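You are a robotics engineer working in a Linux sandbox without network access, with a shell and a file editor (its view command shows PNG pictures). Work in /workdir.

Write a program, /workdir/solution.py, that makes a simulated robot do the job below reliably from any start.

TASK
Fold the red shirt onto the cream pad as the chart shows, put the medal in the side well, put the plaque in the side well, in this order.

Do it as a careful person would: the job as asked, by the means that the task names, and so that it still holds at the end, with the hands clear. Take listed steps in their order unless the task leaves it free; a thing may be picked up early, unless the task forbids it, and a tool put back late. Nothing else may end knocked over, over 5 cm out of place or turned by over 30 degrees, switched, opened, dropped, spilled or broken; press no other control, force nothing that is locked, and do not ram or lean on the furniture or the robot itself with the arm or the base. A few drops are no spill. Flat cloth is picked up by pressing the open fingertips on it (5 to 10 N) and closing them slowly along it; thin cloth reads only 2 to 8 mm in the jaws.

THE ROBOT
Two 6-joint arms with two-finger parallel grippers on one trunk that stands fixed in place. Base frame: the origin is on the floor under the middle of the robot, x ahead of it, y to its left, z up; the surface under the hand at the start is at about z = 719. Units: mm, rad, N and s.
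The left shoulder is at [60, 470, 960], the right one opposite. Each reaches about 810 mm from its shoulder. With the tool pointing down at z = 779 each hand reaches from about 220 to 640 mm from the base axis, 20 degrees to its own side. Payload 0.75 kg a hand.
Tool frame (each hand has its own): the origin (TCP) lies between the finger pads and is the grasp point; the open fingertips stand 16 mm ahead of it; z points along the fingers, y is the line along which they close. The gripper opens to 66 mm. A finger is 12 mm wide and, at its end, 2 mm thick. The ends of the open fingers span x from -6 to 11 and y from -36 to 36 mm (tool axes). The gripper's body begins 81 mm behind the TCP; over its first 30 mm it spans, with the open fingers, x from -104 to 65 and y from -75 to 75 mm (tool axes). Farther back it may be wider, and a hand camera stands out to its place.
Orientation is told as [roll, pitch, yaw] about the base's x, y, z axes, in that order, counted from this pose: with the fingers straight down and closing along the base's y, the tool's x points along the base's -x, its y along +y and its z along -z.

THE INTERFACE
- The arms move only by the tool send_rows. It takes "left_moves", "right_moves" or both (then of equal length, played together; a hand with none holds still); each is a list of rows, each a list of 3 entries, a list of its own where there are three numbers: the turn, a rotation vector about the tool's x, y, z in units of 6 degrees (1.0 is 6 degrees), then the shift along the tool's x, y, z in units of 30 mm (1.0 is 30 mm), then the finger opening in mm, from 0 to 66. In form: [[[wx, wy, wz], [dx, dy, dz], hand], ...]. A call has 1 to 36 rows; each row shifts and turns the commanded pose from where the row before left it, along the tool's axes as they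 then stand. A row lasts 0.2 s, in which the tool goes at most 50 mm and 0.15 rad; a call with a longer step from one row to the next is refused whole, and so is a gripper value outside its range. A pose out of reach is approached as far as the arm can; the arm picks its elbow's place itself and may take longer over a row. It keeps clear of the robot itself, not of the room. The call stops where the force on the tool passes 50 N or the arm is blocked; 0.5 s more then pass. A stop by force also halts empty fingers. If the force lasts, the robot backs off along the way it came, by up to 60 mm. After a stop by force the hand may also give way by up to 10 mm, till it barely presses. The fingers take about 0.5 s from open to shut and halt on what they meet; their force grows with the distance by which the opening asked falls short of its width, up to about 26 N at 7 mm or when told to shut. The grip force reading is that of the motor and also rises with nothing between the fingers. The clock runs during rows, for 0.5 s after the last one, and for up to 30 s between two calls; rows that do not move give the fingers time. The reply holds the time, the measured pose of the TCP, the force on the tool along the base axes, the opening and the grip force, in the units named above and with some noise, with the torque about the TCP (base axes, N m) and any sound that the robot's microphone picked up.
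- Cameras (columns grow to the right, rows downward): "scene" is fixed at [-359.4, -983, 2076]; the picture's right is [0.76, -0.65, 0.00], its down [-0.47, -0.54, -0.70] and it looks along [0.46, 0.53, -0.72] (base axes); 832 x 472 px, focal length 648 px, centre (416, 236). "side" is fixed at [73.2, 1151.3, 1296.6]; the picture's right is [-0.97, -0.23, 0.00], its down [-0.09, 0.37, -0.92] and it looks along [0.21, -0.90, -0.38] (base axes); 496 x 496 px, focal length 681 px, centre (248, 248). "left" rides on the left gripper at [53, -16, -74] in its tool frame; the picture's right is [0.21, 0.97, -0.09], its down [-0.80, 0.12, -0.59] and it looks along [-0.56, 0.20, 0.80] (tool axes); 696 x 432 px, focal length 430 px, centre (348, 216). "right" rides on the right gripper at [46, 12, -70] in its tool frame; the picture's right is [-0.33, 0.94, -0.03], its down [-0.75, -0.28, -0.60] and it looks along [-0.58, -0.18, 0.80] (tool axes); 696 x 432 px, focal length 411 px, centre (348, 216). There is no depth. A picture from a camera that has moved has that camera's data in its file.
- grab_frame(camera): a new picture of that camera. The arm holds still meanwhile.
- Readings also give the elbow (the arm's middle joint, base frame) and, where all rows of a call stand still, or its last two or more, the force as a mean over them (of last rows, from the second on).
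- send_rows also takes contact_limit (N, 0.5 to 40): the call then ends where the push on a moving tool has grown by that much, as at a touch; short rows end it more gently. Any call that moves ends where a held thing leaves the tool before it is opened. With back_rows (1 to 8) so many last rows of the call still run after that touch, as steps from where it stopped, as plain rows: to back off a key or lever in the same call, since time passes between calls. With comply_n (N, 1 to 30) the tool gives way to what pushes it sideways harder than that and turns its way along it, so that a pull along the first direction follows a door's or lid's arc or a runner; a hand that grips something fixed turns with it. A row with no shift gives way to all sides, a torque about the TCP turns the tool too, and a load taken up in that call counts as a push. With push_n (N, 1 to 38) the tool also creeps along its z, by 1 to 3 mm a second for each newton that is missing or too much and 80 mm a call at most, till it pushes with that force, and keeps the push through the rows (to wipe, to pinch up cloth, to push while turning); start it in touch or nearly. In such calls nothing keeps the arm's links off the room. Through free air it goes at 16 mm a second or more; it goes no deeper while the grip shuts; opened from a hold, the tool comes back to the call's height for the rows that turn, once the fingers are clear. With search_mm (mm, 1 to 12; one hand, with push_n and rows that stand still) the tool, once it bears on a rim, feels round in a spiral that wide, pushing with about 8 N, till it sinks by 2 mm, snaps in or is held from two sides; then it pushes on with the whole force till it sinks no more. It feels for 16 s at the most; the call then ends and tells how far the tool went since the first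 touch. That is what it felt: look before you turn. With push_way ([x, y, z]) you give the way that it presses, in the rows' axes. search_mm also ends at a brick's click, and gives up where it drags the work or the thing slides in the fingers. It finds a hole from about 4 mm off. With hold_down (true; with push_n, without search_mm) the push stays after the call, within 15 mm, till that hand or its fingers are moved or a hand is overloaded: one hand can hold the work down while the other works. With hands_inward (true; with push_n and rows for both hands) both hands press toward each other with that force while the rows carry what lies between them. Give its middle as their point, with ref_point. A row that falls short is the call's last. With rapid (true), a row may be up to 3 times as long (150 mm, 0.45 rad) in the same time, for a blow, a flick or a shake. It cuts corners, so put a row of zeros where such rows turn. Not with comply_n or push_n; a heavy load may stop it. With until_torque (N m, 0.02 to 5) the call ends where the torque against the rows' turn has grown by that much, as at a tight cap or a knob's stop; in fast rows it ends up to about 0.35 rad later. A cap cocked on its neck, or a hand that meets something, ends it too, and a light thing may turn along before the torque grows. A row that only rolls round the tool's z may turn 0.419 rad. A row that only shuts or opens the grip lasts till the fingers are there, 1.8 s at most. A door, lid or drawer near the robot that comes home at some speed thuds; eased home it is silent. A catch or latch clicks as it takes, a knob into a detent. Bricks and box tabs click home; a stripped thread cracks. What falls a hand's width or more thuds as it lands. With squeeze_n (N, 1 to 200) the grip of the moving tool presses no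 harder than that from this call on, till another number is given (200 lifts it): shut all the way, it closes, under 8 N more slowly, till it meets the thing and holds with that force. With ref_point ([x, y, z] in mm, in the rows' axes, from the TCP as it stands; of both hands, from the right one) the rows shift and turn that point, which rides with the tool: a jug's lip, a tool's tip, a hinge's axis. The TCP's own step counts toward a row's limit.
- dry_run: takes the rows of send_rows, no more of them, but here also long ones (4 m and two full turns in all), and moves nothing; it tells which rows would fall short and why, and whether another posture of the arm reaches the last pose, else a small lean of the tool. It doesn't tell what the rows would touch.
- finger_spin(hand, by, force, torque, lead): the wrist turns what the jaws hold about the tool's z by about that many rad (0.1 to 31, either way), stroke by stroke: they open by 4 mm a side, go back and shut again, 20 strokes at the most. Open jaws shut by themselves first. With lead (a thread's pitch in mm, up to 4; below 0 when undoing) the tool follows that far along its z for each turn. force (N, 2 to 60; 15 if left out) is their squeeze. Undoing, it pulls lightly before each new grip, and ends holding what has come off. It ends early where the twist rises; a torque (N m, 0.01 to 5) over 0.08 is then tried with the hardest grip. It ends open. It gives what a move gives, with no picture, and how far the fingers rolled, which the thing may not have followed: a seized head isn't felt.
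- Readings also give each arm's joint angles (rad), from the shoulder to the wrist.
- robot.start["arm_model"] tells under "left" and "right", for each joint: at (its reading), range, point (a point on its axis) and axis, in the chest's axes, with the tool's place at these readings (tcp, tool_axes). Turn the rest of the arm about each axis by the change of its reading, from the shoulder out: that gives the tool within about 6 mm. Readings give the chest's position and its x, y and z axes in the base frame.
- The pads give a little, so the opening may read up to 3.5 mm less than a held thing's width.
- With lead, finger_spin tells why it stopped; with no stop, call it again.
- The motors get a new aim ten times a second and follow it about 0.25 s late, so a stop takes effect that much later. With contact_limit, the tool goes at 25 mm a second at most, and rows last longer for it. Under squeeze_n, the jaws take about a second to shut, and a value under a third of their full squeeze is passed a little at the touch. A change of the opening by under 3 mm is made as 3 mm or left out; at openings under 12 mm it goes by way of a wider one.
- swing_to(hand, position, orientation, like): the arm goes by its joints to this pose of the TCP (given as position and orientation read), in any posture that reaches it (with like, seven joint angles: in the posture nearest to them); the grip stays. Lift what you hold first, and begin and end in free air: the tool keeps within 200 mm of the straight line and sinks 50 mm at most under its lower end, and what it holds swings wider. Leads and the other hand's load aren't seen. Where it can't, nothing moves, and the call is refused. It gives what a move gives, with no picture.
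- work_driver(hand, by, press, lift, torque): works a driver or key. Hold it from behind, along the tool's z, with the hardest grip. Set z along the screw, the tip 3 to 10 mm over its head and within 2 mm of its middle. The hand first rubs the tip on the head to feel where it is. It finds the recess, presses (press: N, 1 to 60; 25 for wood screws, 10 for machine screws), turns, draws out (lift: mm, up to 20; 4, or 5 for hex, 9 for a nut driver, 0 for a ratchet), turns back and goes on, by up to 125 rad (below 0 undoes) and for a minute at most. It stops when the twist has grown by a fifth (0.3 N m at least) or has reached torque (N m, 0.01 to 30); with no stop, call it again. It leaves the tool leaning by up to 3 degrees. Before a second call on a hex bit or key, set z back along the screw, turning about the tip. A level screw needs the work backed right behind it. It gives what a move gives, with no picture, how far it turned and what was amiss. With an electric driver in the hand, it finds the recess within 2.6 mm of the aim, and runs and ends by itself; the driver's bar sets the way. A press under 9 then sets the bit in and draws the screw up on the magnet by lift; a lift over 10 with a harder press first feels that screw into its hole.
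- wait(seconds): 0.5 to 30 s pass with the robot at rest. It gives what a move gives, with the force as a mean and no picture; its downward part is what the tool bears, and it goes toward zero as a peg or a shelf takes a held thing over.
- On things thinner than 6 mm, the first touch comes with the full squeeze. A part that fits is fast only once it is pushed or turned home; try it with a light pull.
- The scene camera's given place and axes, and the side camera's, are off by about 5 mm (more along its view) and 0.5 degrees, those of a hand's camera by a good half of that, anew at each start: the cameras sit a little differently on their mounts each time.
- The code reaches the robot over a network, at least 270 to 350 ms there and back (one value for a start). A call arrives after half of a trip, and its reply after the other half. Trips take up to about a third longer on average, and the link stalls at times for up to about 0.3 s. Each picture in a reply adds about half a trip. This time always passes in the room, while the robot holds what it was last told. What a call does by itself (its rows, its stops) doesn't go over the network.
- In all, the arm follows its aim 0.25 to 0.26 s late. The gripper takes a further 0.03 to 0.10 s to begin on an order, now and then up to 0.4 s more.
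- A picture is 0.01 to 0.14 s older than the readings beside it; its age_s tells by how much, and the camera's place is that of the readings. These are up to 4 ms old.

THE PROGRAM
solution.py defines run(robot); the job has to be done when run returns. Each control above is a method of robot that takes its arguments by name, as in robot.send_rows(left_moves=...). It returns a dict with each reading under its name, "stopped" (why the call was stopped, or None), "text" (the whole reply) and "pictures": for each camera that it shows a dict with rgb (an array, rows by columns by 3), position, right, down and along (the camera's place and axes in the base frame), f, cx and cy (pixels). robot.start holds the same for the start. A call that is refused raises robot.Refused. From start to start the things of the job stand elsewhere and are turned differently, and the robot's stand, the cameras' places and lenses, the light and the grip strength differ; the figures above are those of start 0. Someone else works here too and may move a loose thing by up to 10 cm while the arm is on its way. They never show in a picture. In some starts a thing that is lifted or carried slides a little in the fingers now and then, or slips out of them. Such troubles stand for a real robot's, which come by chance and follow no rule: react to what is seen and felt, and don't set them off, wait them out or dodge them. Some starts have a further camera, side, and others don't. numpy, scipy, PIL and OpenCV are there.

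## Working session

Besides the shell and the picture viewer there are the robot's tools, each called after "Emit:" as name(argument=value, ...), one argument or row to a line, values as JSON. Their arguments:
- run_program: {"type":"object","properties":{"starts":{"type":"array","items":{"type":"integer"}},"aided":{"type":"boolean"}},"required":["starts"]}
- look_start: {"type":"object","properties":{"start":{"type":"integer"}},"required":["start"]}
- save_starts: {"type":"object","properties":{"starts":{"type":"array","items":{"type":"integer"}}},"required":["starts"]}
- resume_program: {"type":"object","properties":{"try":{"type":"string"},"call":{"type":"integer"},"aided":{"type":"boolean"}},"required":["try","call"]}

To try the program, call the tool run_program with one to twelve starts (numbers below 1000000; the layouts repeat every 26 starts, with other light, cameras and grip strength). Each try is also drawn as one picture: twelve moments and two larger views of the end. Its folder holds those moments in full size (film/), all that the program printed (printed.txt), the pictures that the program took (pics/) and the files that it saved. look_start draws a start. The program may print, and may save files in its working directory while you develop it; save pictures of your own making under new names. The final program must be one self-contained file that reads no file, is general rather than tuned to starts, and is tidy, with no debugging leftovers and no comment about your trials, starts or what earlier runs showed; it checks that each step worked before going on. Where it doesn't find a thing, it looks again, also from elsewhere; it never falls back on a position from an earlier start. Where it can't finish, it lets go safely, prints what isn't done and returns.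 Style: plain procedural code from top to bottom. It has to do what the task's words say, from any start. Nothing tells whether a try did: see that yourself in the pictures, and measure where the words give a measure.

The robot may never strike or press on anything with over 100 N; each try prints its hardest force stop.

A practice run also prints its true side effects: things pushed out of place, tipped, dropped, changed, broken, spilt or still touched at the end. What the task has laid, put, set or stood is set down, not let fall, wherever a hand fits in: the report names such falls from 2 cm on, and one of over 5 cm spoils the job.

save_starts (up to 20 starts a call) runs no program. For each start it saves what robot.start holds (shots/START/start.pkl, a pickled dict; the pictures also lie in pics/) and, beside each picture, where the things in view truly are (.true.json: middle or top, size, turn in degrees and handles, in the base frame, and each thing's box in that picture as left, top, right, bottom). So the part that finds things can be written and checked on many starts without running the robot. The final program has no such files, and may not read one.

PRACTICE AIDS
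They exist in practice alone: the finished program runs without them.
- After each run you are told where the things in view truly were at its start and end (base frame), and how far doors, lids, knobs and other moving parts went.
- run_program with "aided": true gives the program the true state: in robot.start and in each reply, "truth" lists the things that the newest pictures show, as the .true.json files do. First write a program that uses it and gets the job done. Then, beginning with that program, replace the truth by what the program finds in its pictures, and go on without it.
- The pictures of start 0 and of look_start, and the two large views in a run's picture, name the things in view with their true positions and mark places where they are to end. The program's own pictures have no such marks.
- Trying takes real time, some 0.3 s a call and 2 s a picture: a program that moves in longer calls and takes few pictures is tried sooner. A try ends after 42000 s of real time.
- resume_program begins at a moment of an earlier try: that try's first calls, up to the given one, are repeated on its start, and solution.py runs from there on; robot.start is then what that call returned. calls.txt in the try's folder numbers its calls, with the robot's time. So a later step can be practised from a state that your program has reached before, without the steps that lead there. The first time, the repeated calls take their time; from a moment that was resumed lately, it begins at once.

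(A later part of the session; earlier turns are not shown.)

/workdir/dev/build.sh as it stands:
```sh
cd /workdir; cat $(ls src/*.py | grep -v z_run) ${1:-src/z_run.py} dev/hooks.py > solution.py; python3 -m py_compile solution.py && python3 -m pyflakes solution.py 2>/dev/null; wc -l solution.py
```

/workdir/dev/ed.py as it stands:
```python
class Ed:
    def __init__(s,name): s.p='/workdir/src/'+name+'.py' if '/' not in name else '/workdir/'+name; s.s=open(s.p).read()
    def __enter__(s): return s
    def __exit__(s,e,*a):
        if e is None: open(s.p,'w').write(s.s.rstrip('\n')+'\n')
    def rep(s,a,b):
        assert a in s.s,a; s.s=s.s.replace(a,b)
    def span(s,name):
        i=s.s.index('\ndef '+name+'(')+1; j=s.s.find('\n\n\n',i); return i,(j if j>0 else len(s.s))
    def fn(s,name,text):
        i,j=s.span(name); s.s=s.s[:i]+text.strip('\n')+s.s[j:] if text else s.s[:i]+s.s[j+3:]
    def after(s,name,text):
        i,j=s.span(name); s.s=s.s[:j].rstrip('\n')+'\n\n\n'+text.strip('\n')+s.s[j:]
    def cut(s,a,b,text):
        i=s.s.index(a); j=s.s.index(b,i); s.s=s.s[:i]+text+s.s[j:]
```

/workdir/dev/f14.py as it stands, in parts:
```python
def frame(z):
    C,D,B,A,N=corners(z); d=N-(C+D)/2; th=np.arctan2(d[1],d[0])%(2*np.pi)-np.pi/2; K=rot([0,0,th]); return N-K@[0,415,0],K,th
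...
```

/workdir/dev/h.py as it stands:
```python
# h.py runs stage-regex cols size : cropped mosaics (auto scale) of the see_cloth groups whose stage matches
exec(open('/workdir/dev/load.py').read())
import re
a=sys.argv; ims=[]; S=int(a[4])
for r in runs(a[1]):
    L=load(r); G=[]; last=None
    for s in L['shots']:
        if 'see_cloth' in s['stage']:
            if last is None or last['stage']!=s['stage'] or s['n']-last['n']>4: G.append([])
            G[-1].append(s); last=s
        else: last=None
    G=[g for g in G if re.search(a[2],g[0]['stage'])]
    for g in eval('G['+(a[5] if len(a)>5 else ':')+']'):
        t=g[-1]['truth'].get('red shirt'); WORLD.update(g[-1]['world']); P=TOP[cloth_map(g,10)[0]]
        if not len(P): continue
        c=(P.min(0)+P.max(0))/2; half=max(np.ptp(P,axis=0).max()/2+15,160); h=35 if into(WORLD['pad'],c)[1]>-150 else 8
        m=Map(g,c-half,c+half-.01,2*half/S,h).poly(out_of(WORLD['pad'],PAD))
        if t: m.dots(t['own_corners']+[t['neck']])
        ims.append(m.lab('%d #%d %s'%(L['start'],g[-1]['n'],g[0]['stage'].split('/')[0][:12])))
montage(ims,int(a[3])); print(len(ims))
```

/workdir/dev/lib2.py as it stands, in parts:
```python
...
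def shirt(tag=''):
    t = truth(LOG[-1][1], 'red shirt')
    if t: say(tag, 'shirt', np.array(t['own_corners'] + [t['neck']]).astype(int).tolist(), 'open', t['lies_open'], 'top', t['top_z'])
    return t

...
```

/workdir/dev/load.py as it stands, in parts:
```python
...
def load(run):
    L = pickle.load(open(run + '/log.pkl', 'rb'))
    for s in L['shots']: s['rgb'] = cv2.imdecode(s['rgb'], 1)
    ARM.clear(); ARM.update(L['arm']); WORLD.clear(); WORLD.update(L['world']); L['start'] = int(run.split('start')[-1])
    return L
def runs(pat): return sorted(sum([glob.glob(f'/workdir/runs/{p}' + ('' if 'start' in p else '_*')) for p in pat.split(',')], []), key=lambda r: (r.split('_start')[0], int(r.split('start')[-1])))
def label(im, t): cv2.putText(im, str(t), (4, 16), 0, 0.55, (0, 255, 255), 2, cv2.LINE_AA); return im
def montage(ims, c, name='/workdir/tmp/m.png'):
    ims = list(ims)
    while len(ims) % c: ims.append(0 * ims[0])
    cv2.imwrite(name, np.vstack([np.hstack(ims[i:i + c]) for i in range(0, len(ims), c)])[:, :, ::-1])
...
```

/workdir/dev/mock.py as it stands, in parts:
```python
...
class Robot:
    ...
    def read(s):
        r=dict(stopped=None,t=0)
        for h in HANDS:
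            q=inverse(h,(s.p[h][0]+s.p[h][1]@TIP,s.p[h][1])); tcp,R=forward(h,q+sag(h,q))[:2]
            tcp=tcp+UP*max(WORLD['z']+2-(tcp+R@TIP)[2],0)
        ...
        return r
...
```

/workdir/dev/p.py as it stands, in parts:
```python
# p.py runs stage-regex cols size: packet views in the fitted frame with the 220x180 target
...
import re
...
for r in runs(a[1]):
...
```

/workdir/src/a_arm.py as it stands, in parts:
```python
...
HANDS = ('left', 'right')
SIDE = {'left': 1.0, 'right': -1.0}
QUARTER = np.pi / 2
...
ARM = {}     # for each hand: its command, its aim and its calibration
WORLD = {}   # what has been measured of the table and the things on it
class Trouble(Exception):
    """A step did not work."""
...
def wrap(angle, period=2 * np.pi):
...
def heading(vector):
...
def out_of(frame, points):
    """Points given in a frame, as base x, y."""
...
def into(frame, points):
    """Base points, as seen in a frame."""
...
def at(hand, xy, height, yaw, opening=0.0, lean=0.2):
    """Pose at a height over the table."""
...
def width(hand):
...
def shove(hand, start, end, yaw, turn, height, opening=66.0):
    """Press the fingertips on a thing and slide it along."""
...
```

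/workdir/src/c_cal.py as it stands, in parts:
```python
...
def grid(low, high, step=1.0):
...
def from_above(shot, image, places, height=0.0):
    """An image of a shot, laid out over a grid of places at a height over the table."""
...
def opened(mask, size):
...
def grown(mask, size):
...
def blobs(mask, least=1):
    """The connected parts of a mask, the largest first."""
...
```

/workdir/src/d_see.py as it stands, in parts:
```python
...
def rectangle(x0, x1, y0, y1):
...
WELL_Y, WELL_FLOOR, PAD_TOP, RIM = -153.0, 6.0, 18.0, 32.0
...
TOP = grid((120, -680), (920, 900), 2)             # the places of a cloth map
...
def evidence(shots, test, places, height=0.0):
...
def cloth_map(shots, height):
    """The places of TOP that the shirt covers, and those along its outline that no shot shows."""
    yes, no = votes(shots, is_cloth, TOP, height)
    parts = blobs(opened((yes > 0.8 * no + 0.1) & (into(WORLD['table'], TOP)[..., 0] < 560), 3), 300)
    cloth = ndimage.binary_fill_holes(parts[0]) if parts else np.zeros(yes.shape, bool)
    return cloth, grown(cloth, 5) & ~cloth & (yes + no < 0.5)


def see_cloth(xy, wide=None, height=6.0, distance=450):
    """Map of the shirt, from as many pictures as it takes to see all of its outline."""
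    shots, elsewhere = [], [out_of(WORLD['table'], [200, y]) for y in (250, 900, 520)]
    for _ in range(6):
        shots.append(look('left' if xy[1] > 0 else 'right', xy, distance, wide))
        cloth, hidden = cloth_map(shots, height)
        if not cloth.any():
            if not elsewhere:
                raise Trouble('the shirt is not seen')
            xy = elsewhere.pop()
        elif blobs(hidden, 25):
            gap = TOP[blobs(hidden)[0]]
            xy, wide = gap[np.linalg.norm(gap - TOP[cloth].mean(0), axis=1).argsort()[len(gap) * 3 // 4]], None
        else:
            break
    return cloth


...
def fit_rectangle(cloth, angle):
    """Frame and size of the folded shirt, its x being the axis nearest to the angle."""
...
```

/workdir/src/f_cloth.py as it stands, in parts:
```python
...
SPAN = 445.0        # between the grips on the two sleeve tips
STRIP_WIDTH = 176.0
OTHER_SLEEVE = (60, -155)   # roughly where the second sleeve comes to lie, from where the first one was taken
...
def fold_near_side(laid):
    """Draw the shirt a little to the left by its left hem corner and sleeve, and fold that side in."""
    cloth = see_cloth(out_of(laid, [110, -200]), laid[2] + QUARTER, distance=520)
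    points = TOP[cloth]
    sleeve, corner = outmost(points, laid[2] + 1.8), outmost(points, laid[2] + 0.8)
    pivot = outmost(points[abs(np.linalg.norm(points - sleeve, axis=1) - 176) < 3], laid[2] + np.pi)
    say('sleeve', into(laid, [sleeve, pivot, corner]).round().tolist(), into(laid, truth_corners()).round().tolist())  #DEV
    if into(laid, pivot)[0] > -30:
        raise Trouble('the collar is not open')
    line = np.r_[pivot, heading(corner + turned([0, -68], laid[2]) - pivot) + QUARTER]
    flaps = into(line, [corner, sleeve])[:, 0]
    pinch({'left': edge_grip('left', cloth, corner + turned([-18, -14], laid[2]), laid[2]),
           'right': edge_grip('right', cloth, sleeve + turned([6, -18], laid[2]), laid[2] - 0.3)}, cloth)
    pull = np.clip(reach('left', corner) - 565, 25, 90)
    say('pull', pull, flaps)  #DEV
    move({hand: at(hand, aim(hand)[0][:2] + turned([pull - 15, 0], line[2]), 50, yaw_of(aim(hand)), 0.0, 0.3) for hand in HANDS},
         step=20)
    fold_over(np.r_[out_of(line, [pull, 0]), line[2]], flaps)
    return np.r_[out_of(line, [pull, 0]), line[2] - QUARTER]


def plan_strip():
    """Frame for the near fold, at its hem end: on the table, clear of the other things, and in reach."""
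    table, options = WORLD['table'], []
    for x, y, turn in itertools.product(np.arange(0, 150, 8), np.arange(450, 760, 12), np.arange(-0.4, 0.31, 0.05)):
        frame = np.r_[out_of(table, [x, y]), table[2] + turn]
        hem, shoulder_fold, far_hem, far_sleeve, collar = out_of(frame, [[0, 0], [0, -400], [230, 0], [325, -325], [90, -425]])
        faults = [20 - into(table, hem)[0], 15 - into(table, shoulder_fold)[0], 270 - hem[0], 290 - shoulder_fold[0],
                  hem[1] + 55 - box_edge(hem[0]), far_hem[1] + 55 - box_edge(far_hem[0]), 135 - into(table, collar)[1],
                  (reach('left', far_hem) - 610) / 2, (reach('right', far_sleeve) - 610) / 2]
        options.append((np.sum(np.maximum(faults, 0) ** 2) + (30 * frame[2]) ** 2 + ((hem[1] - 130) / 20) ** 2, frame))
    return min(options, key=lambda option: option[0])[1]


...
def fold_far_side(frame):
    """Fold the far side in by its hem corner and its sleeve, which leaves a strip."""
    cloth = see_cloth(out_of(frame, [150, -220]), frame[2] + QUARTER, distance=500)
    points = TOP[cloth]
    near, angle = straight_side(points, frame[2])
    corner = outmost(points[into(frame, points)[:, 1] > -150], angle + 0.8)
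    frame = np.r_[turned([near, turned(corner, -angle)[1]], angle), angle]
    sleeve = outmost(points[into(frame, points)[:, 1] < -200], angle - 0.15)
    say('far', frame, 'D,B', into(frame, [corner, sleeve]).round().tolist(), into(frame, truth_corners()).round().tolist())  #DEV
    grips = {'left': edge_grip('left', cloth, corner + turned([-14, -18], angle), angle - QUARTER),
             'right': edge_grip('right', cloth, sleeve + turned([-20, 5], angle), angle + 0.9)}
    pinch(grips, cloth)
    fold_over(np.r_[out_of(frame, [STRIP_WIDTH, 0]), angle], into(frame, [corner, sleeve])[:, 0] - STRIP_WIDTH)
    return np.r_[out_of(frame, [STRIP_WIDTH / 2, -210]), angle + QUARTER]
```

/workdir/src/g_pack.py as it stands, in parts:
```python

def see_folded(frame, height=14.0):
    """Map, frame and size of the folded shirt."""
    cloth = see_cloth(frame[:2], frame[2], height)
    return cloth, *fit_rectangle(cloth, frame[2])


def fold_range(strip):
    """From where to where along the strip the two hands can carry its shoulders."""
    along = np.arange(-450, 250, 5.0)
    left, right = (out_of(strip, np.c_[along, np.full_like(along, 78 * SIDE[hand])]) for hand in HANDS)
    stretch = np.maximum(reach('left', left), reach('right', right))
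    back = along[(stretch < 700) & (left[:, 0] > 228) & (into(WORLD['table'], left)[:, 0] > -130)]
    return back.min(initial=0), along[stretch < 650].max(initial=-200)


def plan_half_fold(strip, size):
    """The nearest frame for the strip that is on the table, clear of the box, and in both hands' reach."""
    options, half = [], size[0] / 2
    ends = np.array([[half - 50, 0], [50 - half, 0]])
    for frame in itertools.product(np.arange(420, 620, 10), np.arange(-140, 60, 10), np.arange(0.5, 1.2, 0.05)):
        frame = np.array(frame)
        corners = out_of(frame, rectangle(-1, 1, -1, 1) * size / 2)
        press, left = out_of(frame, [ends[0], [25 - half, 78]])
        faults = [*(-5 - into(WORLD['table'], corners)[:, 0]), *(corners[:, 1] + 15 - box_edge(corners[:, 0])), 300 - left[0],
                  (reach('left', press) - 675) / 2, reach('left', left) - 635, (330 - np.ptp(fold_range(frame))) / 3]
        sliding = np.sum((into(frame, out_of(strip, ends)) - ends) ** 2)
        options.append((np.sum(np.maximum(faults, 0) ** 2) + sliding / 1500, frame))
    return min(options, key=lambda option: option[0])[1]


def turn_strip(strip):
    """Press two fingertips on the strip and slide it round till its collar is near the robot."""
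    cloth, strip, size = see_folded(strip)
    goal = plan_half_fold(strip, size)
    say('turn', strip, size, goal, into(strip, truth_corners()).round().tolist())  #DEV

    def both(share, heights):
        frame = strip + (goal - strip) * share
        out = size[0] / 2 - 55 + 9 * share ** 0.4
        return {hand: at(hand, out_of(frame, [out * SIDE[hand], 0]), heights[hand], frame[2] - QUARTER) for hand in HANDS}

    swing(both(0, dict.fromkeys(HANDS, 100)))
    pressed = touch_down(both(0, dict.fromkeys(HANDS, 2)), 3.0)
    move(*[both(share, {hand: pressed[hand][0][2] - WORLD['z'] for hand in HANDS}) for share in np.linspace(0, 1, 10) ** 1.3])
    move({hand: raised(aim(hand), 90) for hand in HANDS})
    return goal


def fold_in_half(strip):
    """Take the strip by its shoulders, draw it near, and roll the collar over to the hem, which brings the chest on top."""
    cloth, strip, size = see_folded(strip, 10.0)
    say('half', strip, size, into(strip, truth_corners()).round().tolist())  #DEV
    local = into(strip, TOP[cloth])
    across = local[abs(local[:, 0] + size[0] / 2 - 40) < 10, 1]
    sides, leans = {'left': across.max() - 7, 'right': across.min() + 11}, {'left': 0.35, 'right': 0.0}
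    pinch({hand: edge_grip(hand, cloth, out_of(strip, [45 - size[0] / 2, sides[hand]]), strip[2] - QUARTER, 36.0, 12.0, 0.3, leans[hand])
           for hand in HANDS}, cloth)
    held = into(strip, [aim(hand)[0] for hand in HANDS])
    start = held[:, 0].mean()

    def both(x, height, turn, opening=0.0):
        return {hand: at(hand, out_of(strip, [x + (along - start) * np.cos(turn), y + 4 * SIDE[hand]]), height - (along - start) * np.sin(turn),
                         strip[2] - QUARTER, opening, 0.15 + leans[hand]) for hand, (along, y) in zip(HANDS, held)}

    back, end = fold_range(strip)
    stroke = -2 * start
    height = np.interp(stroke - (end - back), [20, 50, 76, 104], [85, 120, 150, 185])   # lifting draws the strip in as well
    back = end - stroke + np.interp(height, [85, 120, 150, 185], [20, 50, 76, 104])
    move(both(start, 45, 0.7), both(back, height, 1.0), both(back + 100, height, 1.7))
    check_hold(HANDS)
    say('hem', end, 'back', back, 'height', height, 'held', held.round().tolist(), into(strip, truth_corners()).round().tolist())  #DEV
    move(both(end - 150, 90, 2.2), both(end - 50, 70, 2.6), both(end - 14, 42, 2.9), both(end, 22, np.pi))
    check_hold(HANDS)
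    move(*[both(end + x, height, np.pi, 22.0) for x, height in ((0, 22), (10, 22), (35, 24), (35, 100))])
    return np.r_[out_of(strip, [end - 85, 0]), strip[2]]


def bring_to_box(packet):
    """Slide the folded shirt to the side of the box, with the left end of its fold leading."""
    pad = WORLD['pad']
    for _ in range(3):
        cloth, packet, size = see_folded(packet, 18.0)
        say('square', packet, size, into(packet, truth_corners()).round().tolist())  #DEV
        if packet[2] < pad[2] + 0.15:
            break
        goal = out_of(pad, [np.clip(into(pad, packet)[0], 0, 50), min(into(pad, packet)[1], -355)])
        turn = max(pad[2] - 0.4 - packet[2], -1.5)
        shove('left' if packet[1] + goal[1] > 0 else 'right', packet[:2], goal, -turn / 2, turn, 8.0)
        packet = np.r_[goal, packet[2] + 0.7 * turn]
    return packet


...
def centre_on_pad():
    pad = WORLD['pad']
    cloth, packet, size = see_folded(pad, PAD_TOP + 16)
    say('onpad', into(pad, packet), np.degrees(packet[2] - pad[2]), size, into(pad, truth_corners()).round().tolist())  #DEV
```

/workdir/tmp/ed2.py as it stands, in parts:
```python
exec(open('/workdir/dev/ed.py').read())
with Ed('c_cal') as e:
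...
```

View /workdir/tmp/m.png

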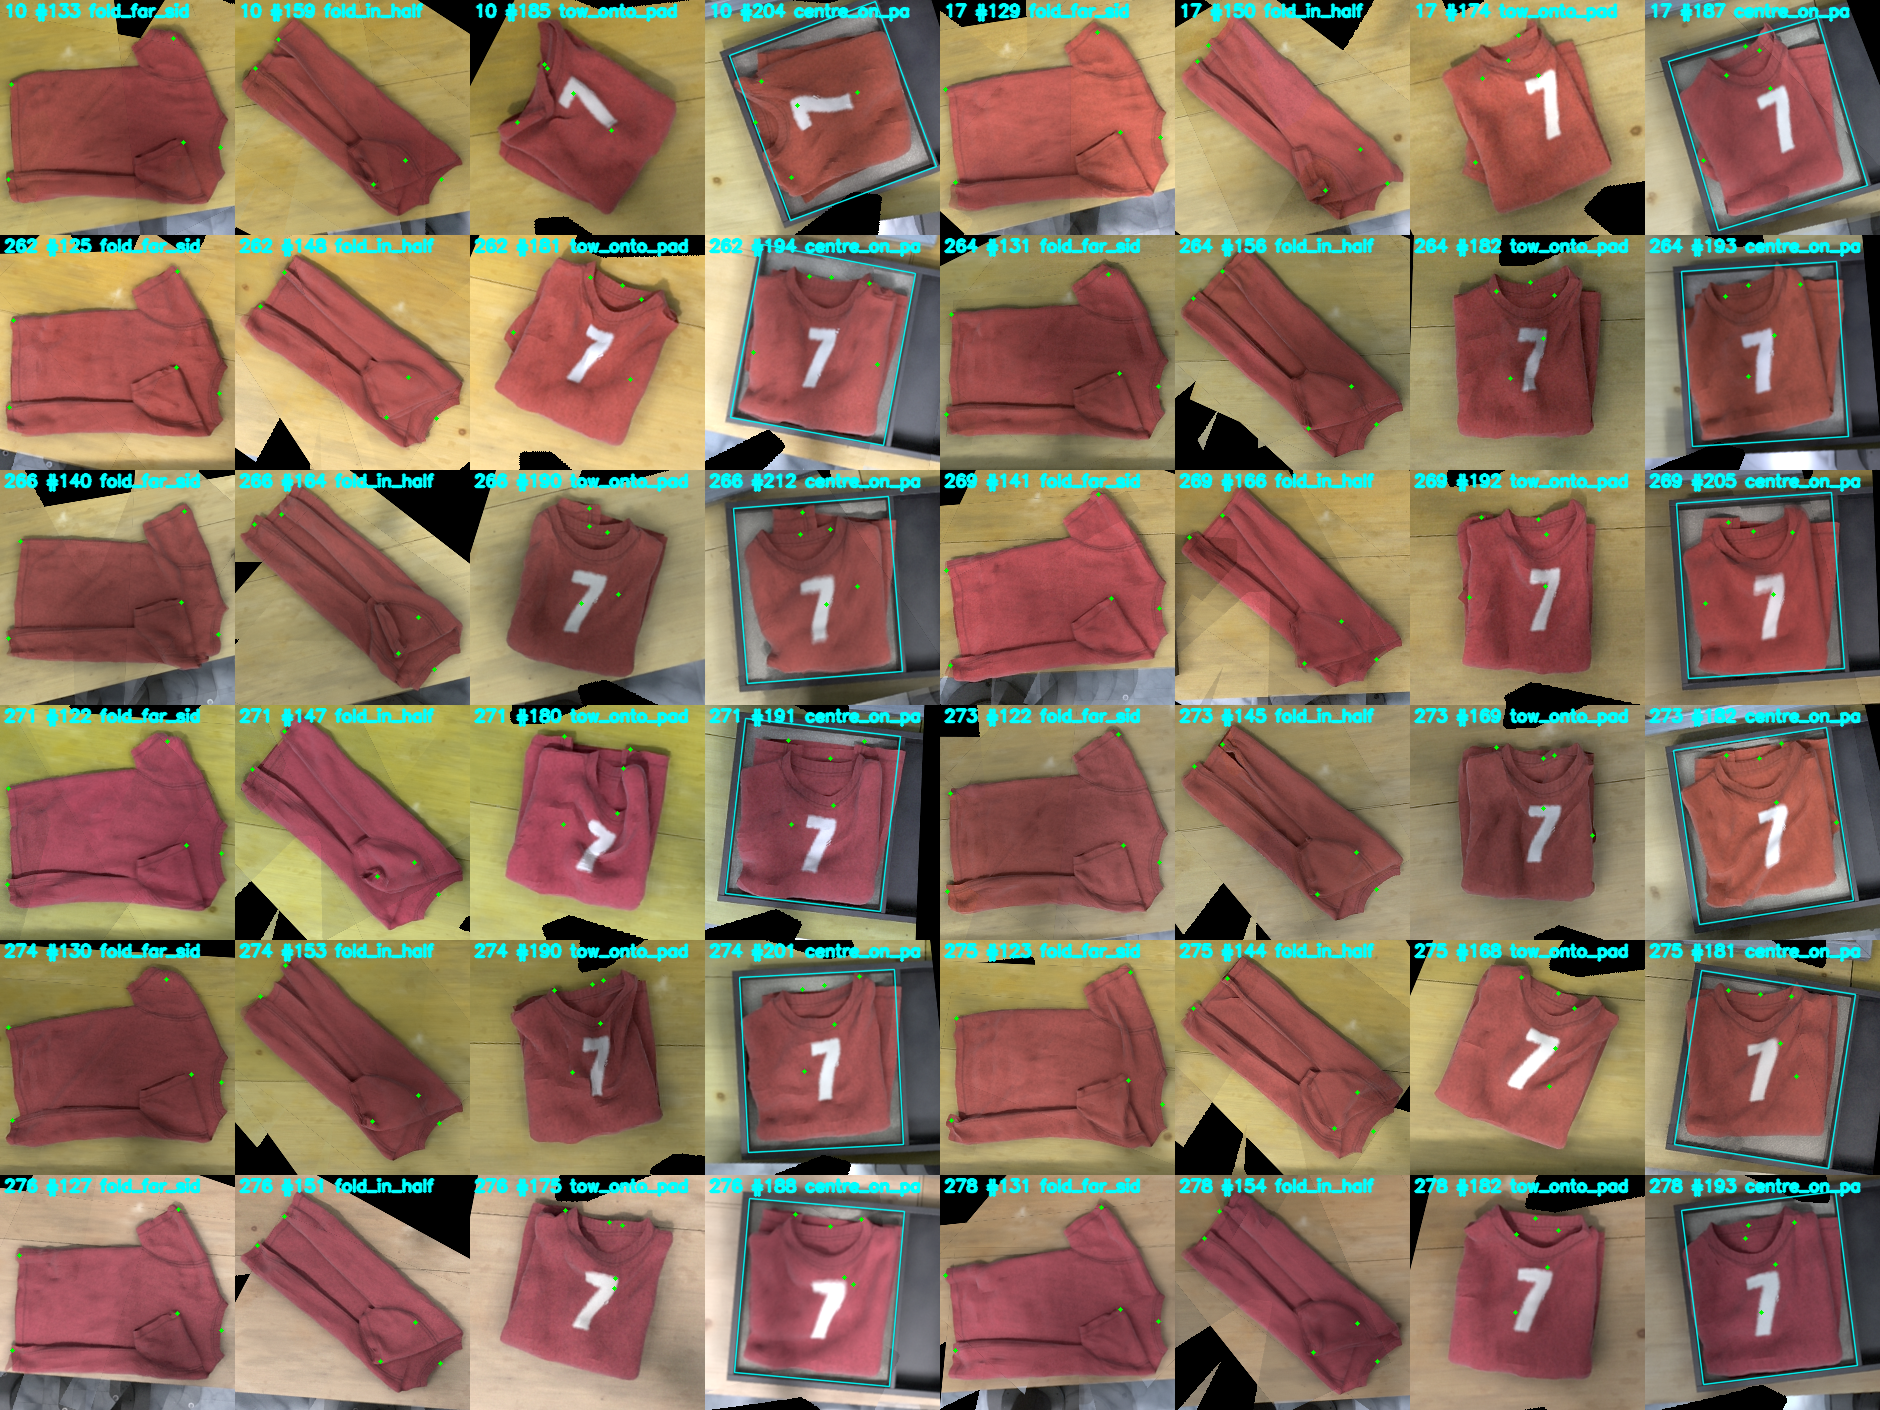

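```bash
cd /workdir && cat > dev/r.py <<'EOF'
# r.py runs [size cols]: end-state metrics and pictures in the pad frame
exec(open('/workdir/dev/load.py').read())
a=sys.argv; ims=[]; S=int(a[2]) if len(a)>2 else 320
for r in runs(a[1]):
    L=load(r); g=[s for s in L['shots'] if 'centre_on' in s['stage'] or 'check_shirt' in s['stage']]
    g=[s for s in g if 'see_cloth' in s['stage']]
    if not g: print(r[-12:],'none'); continue
    g=[s for s in g if g[-1]['n']-s['n']<5]; WORLD.update(g[-1]['world']); pad=WORLD['pad']; t=g[-1]['truth'].get('red shirt')
    G=grid((-150,-150),(150,150)); pl=out_of(pad,G)
    m=ndimage.binary_fill_holes(blobs(opened(evidence(g,is_cloth,pl,PAD_TOP+14)>0,3))[0]); P=G[m].astype(np.float32)
    (cx,cy),(w,h),an=cv2.minAreaRect(P); an=np.radians(an)
    if abs(wrap(an,np.pi))>np.pi/4: w,h=h,w
    an=wrap(an,QUARTER)
    fr,size=fit_rectangle(cloth_map(g,PAD_TOP+14)[0],pad[2]); f=np.r_[into(pad,fr),fr[2]-pad[2]]; Q=into(f,P)
    out=np.r_[Q.max(0)-size/2,-Q.min(0)-size/2]
    edges=np.r_[P.max(0)-[110,90],-P.min(0)-[110,90]]
    print('%4d hull %3dx%3d c(%3d,%3d) a%3d fill %.2f | med %3dx%3d c(%3d,%3d) a%3d out(far,l,near,r) %s | vs target %s'%(L['start'],w,h,cx,cy,np.degrees(an),m.sum()/w/h,*size,*f[:2],np.degrees(f[2]),out.astype(int),edges.astype(int)),
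      '| N %s top %d'%(into(fr,t['neck']).astype(int),t['top_z']-WORLD['z']-PAD_TOP) if t else '')
    GG=grid((-150,-150),(150,150),300/S)[:S,:S]; sh=g[0]
    im=from_above(sh,(sh['rgb']/ARM[sh['hand']]['cast']).astype(np.float32),out_of(pad,GG),PAD_TOP+14)
    im=(255*np.clip(im/200,0,1)**.9).astype(np.uint8); k=S/300
    cv2.rectangle(im,(int(60*k),int(40*k)),(int(240*k),int(260*k)),(0,255,255),1)
    ims.append(label(im[::-1,::-1].copy(),'%d %dx%d'%(L['start'],w,h)))
montage(ims,int(a[3]) if len(a)>3 else 6)
EOF
python3 dev/r.py 049 300 6; cp tmp/m.png tmp/m2.png; python3 dev/p.py 049 'bring' 6 300 ':1'
```

```text
  10 hull 214x218 c(  4,  3) a  2 fill 0.81 | med 182x202 c(  2,  4) a -1 out(far,l,near,r) [14 11 18  6] | vs target [ 0 25 -5 14] | N [15 99] top 31
  17 hull 239x213 c( 12,  1) a  0 fill 0.77 | med 204x181 c( -1,  5) a  1 out(far,l,near,r) [29 12  1 22] | vs target [22 18 -3 15] | N [110  -9] top 35
 262 hull 222x209 c( -5,  1) a  0 fill 0.86 | med 204x192 c(-11,  3) a  0 out(far,l,near,r) [15  6  2 10] | vs target [-4 16  6 13] | N [104   2] top 41
 264 hull 227x229 c(  7, -4) a  4 fill 0.80 | med 204x197 c( -2,  4) a  5 out(far,l,near,r) [19  5  2 26] | vs target [13 21  4 24] | N [96  2] top 36
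 266 hull 229x204 c(  0,  0) a -7 fill 0.82 | med 211x178 c( -3, -9) a -8 out(far,l,near,r) [12 22  6  5] | vs target [ 9  5  3 25] | N [76 38] top 41
 269 hull 228x217 c( -8, -4) a -1 fill 0.81 | med 208x186 c(-14, -4) a -7 out(far,l,near,r) [19 21  7  5] | vs target [-5 13 14 25] | N [87 20] top 37
 271 hull 220x222 c( -8, -9) a  1 fill 0.88 | med 213x203 c( -8, -5) a  2 out(far,l,near,r) [ 2  5  4 14] | vs target [-7 14 10 27] | N [ 86 -12] top 39
 273 hull 210x208 c(  3, -1) a  0 fill 0.87 | med 202x188 c(  6, -6) a  0 out(far,l,near,r) [ 2 15  7  4] | vs target [-1 13 -8 16] | N [84  0] top 37
 274 hull 219x222 c(  4, -6) a  2 fill 0.82 | med 197x197 c( -3, -1) a  2 out(far,l,near,r) [18  6  3 18] | vs target [ 7 16 -3 24] | N [104 -12] top 33
 275 hull 211x207 c( 12,  6) a  9 fill 0.89 | med 196x197 c(  7,  7) a  8 out(far,l,near,r) [13  4  3  6] | vs target [14 30 -7  2] | N [93  1] top 32
 276 hull 217x208 c(  0,  0) a  0 fill 0.89 | med 208x189 c( -2, -2) a -1 out(far,l,near,r) [ 6 12  3  6] | vs target [-1 13 -1 16] | N [92 -1] top 39
 278 hull 224x218 c( -5,  3) a  0 fill 0.87 | med 209x202 c(-10,  4) a  0 out(far,l,near,r) [12  5  2 10] | vs target [-3 22  7 16] | N [98 11] top 31
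12
```

View /workdir/tmp/m2.png

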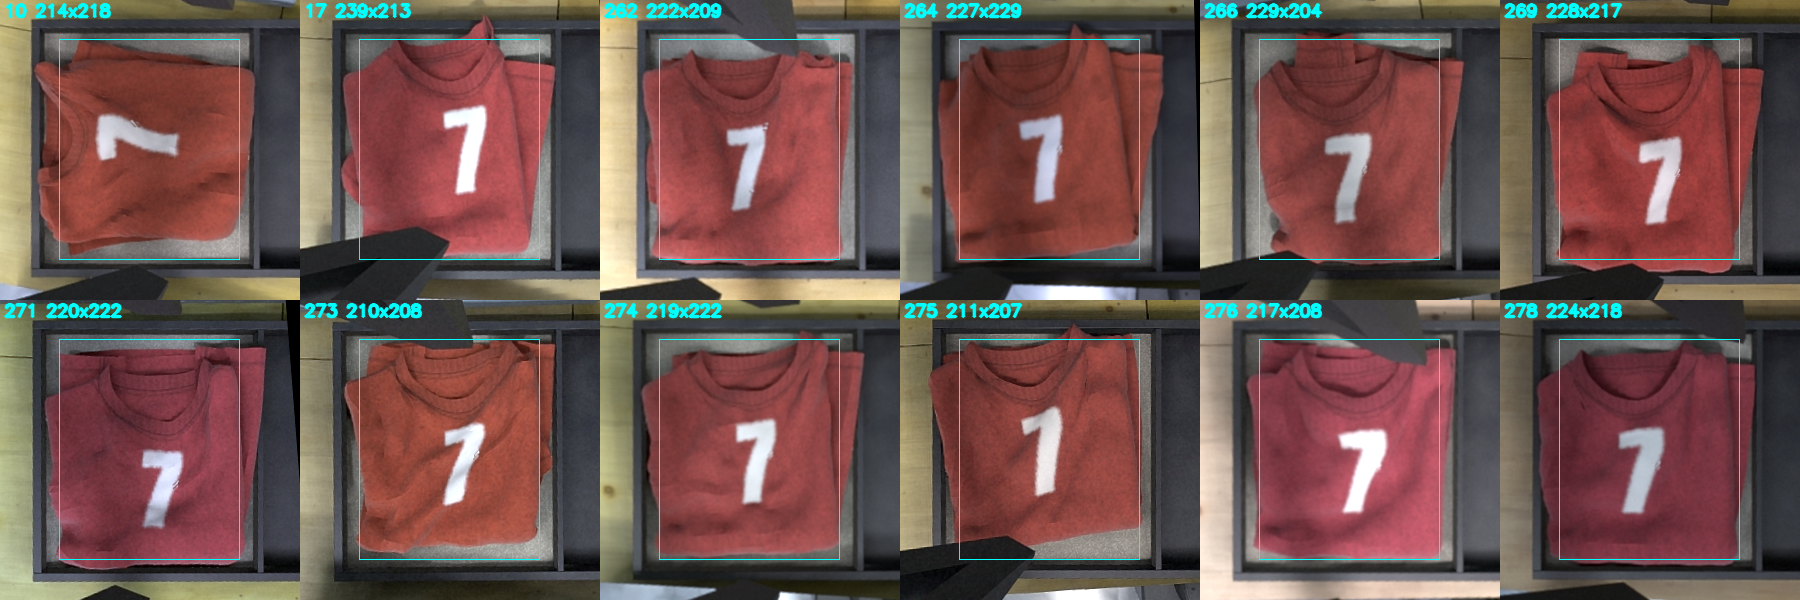

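View /workdir/tmp/m.png

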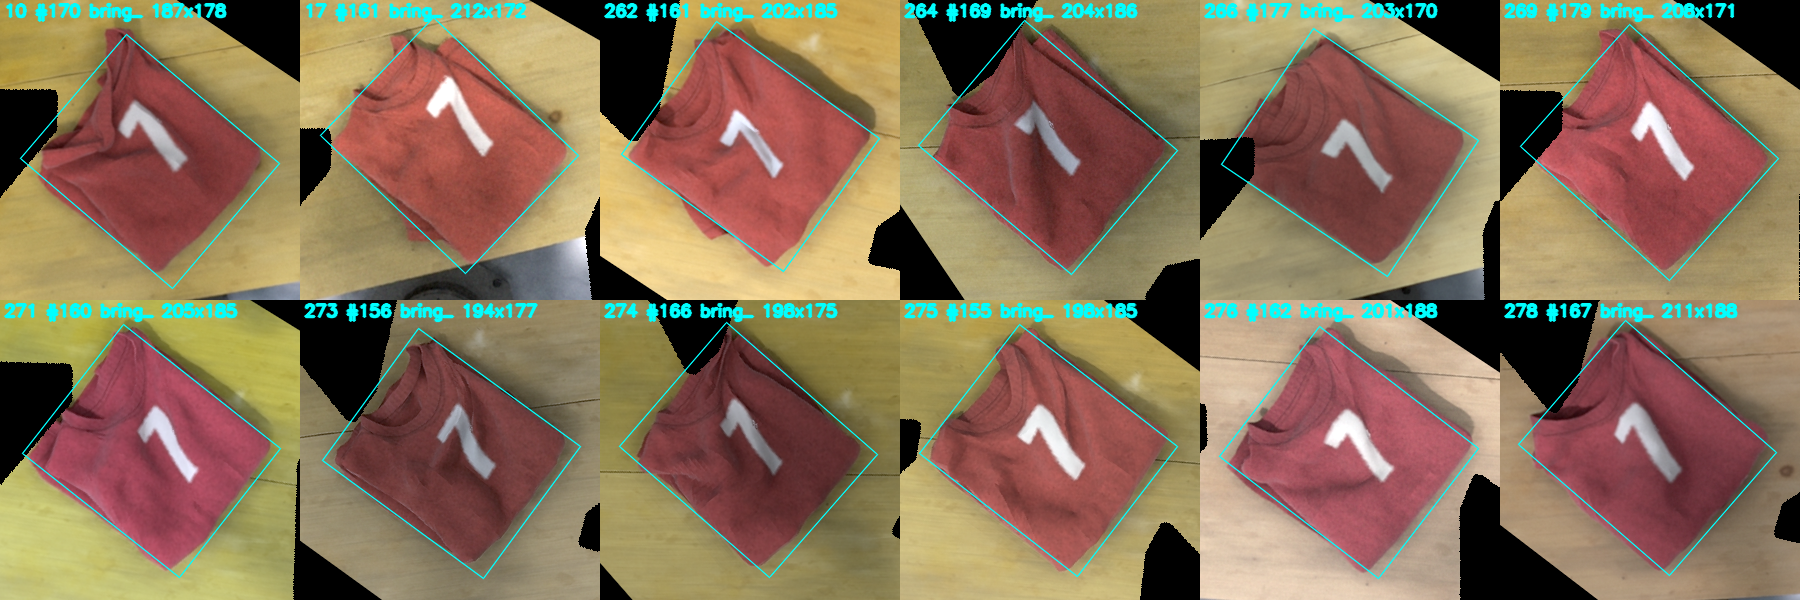

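```bash
cd /workdir && mkdir -p tmp/v049 && cp src/*.py tmp/v049/ && cat > tmp/ed1.py <<'EOF'
exec(open('/workdir/dev/ed.py').read())
with Ed('d_see') as e:
    e.rep('''def see_cloth(xy, wide=None, height=6.0, distance=450):
    """Map of the shirt, from as many pictures as it takes to see all of its outline."""''','''def shoot_cloth(xy, wide, height, distance):
    """As many pictures as it takes to see all of the shirt's outline."""''')
    e.rep('''            break
    return cloth
''','''            break
    return shots


def see_cloth(xy, wide=None, height=6.0, distance=450):
    return cloth_map(shoot_cloth(xy, wide, height, distance), height)[0]
''')
with Ed('f_cloth') as e:
    e.rep("STRIP_WIDTH = 176.0","STRIP_WIDTH = 163.0   # the soft folds spread to the chart's width as the shirt is handled")
    e.rep("- 176) < 3]","- 188) < 3]")
    e.rep("[0, -68]","[0, -82]")
    e.rep("into(frame, [corner, sleeve])[:, 0] - STRIP_WIDTH)","into(frame, [corner, sleeve])[:, 0] - STRIP_WIDTH - [0, 15])")
    e.rep("[230, 0], [325, -325], [90, -425]","[220, 0], [320, -325], [90, -425]")
with Ed('g_pack') as e:
    e.fn('see_folded','''
def see_strip(frame):
    """Map, frame and size of the shirt with both sides folded in."""
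    cloth = see_cloth(frame[:2], frame[2], 10.0)
    strip, size = fit_rectangle(cloth, frame[2])
    if size[0] < 330 or not 125 < size[1] < 215:
        raise Trouble('the sides are not folded in')
    return cloth, strip, size


def see_packet(frame, height=16.0):
    """Map, frame and size of the folded shirt. The number on its chest tells its length from its width."""
    shots = shoot_cloth(frame[:2], frame[2], height, 450)
    cloth = cloth_map(shots, height)[0]
    number = blobs(~grown(~cloth, 15) & (evidence(shots, is_cloth, TOP, height + 10) < 0), 80)
    if not number:
        raise Trouble('the chest is not on top')
    upright = heading(np.linalg.eigh(np.cov(TOP[number[0]].T))[1][:, 1])
    return cloth, *fit_rectangle(cloth, frame[2] + wrap(upright - frame[2], np.pi))
''')
    e.rep("see_folded(strip, 10.0)","see_strip(strip)"); e.rep("see_folded(strip)","see_strip(strip)")
    e.rep("see_folded(packet, 18.0)","see_packet(packet)"); e.rep("see_folded(pad, PAD_TOP + 16)","see_packet(pad, PAD_TOP + 14)")
    e.rep("along[stretch < 650]","along[stretch < 678]")
    e.rep("(330 - np.ptp","(358 - np.ptp")
    e.cut("    def both(x, height, turn, opening=0.0):","    back, end = fold_range","""    def both(x, height, turn, opening=0.0):
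        poses = {}
        for hand, (along, y) in zip(HANDS, held):
            place = np.array([x + (along - start) * np.cos(turn), y + 4 * SIDE[hand]])
            place += np.array([5 * SIDE[hand], -TOW_SHEAR]) * max(turn - 1, 0) / (np.pi - 1)
            poses[hand] = at(hand, out_of(strip, place), height - (along - start) * np.sin(turn), strip[2] - QUARTER, opening,
                             0.15 + leans[hand])
        return poses

""")
    e.rep("\ndef see_strip","\n# ---------------------------------------------------------------- folding in half and laying on the pad\n\nTOW_SHEAR = 18.0   # towing drags the lower half this far to the right, so the collar is laid there beforehand\n\n\ndef see_strip")
    e.cut("        goal = out_of(pad, [np.clip","        packet = np.r_[goal","""        x, y = into(pad, packet)
        goal = out_of(pad, [np.clip(x, min(0, (y + 355) * 0.7), 70), min(y, -355)])
        turn = max(pad[2] - 0.3 - packet[2], -1.5)
        shove('right', packet[:2], goal, -turn / 2, turn, 8.0)
""")
EOF
python3 tmp/ed1.py; sed -i "s/'see_cloth' in/'shoot_cloth' in/" dev/mock.py; sed -i "s/'see_cloth' in s\['stage'\]/'_cloth\/look' in s['stage']/" dev/h.py dev/l.py dev/p.py dev/r.py
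sed -i "s/^def find_block.*/&\ndef see_packet(f,h=16):\n    c=see_cloth(f[:2],f[2]); return c,*fit_rectangle(c,f[2])/" dev/mock.py
cat > tmp/t1.py <<'EOF'
exec(open('/workdir/dev/load.py').read())
import re
for r in runs('049,048'):
    L=load(r); G=[]; last=None; out=[]
    for s in L['shots']:
        if '_cloth/look' in s['stage']:
            if last is None or last['stage']!=s['stage'] or s['n']-last['n']>4: G.append([])
            G[-1].append(s); last=s
        else: last=None
    for g in G:
        if not re.search('bring|tow|centre',g[0]['stage']): continue
        height=32 if 'centre' in g[0]['stage'] else 16
        cloth=cloth_map(g,height)[0]
        number = blobs(~grown(~cloth, 15) & (evidence(g, is_cloth, TOP, height + 10) < 0), 80)
        t=g[-1]['truth']['red shirt']; d=heading(np.array(t['neck'])-t['centre']); fr=fit_rectangle(cloth,d)[0]
        out.append((int(number[0].sum()),int(np.degrees(wrap(heading(np.linalg.eigh(np.cov(TOP[number[0]].T))[1][:, 1])-fr[2],np.pi)))) if number else None)
    print(L['start'],*out)
EOF
python3 tmp/t1.py; python3 dev/mock.py
```

```text
0 (504, -8) (512, -6) (511, -2)
1 (405, -6) (435, -5) (434, -5) (510, -8)
3 (491, -5) (501, -7) (386, 3)
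5 (453, -26) (416, -23) (416, -23) (523, -16)
7 (556, -10) (558, -11) (407, -6)
8 (540, -11) (529, -11) (532, -8)
10
12 (516, -9) (509, -8) (492, -2)
17
20 (495, -4) (497, -6) (348, 0)
22 (478, -13) (504, -14) (497, -14) (525, -1)
24 (516, -18) (516, -18) (561, -16)
10 (512, -3) (477, -5) (476, -3) (562, -6)
17 (514, -12) (513, -8) (512, -9) (514, -2)
262 (381, -7) (422, -8) (439, -9) (443, -9) (477, -7)
264 (438, -9) (431, -6) (424, -6) (553, -3)
266 (505, -11) (560, -6) (551, -6) (575, 5)
269 (467, -12) (450, -6) (445, -7) (507, 1)
271 (430, -16) (416, -10) (395, -13) (396, -14) (493, -11)
273 (466, -20) (489, -15) (492, -15) (472, -12)
274 (440, -8) (428, -10) (417, -8) (418, -8) (524, -8)
275 (564, -12) (561, -11) (568, -11) (524, -9)
276 (548, -9) (528, -13) (524, -13) (533, -8)
278 (555, -10) (576, -8) (571, -8) (607, -9)
0 calls 155 rows 980 {}
1 calls 163 rows 1016 {}
2 calls 165 rows 1023 {}
3 calls 156 rows 958 {'turn_strip short left': -5}
5 calls 163 rows 1020 {}
7 calls 163 rows 1030 {}
10 calls 162 rows 1061 {}
17 calls 162 rows 1031 {'lay_by_sleeves short right': -22}
20 calls 155 rows 987 {'lay_by_sleeves short right': -48}
22 calls 156 rows 956 {'turn_strip short left': -7}
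24 calls 162 rows 1030 {'lay_by_sleeves short right': -100}
25 calls 155 rows 974 {}
```

```bash
cd /workdir && cat > dev/build2.sh <<'EOF'
cd /workdir; grep -v "^        put_in_well" src/z_run.py > tmp/main.py; cat tmp/variants.py >> tmp/main.py; sh dev/build.sh tmp/main.py
EOF
echo > tmp/variants.py; sh dev/build2.sh
```

```text
1448 solution.py
```

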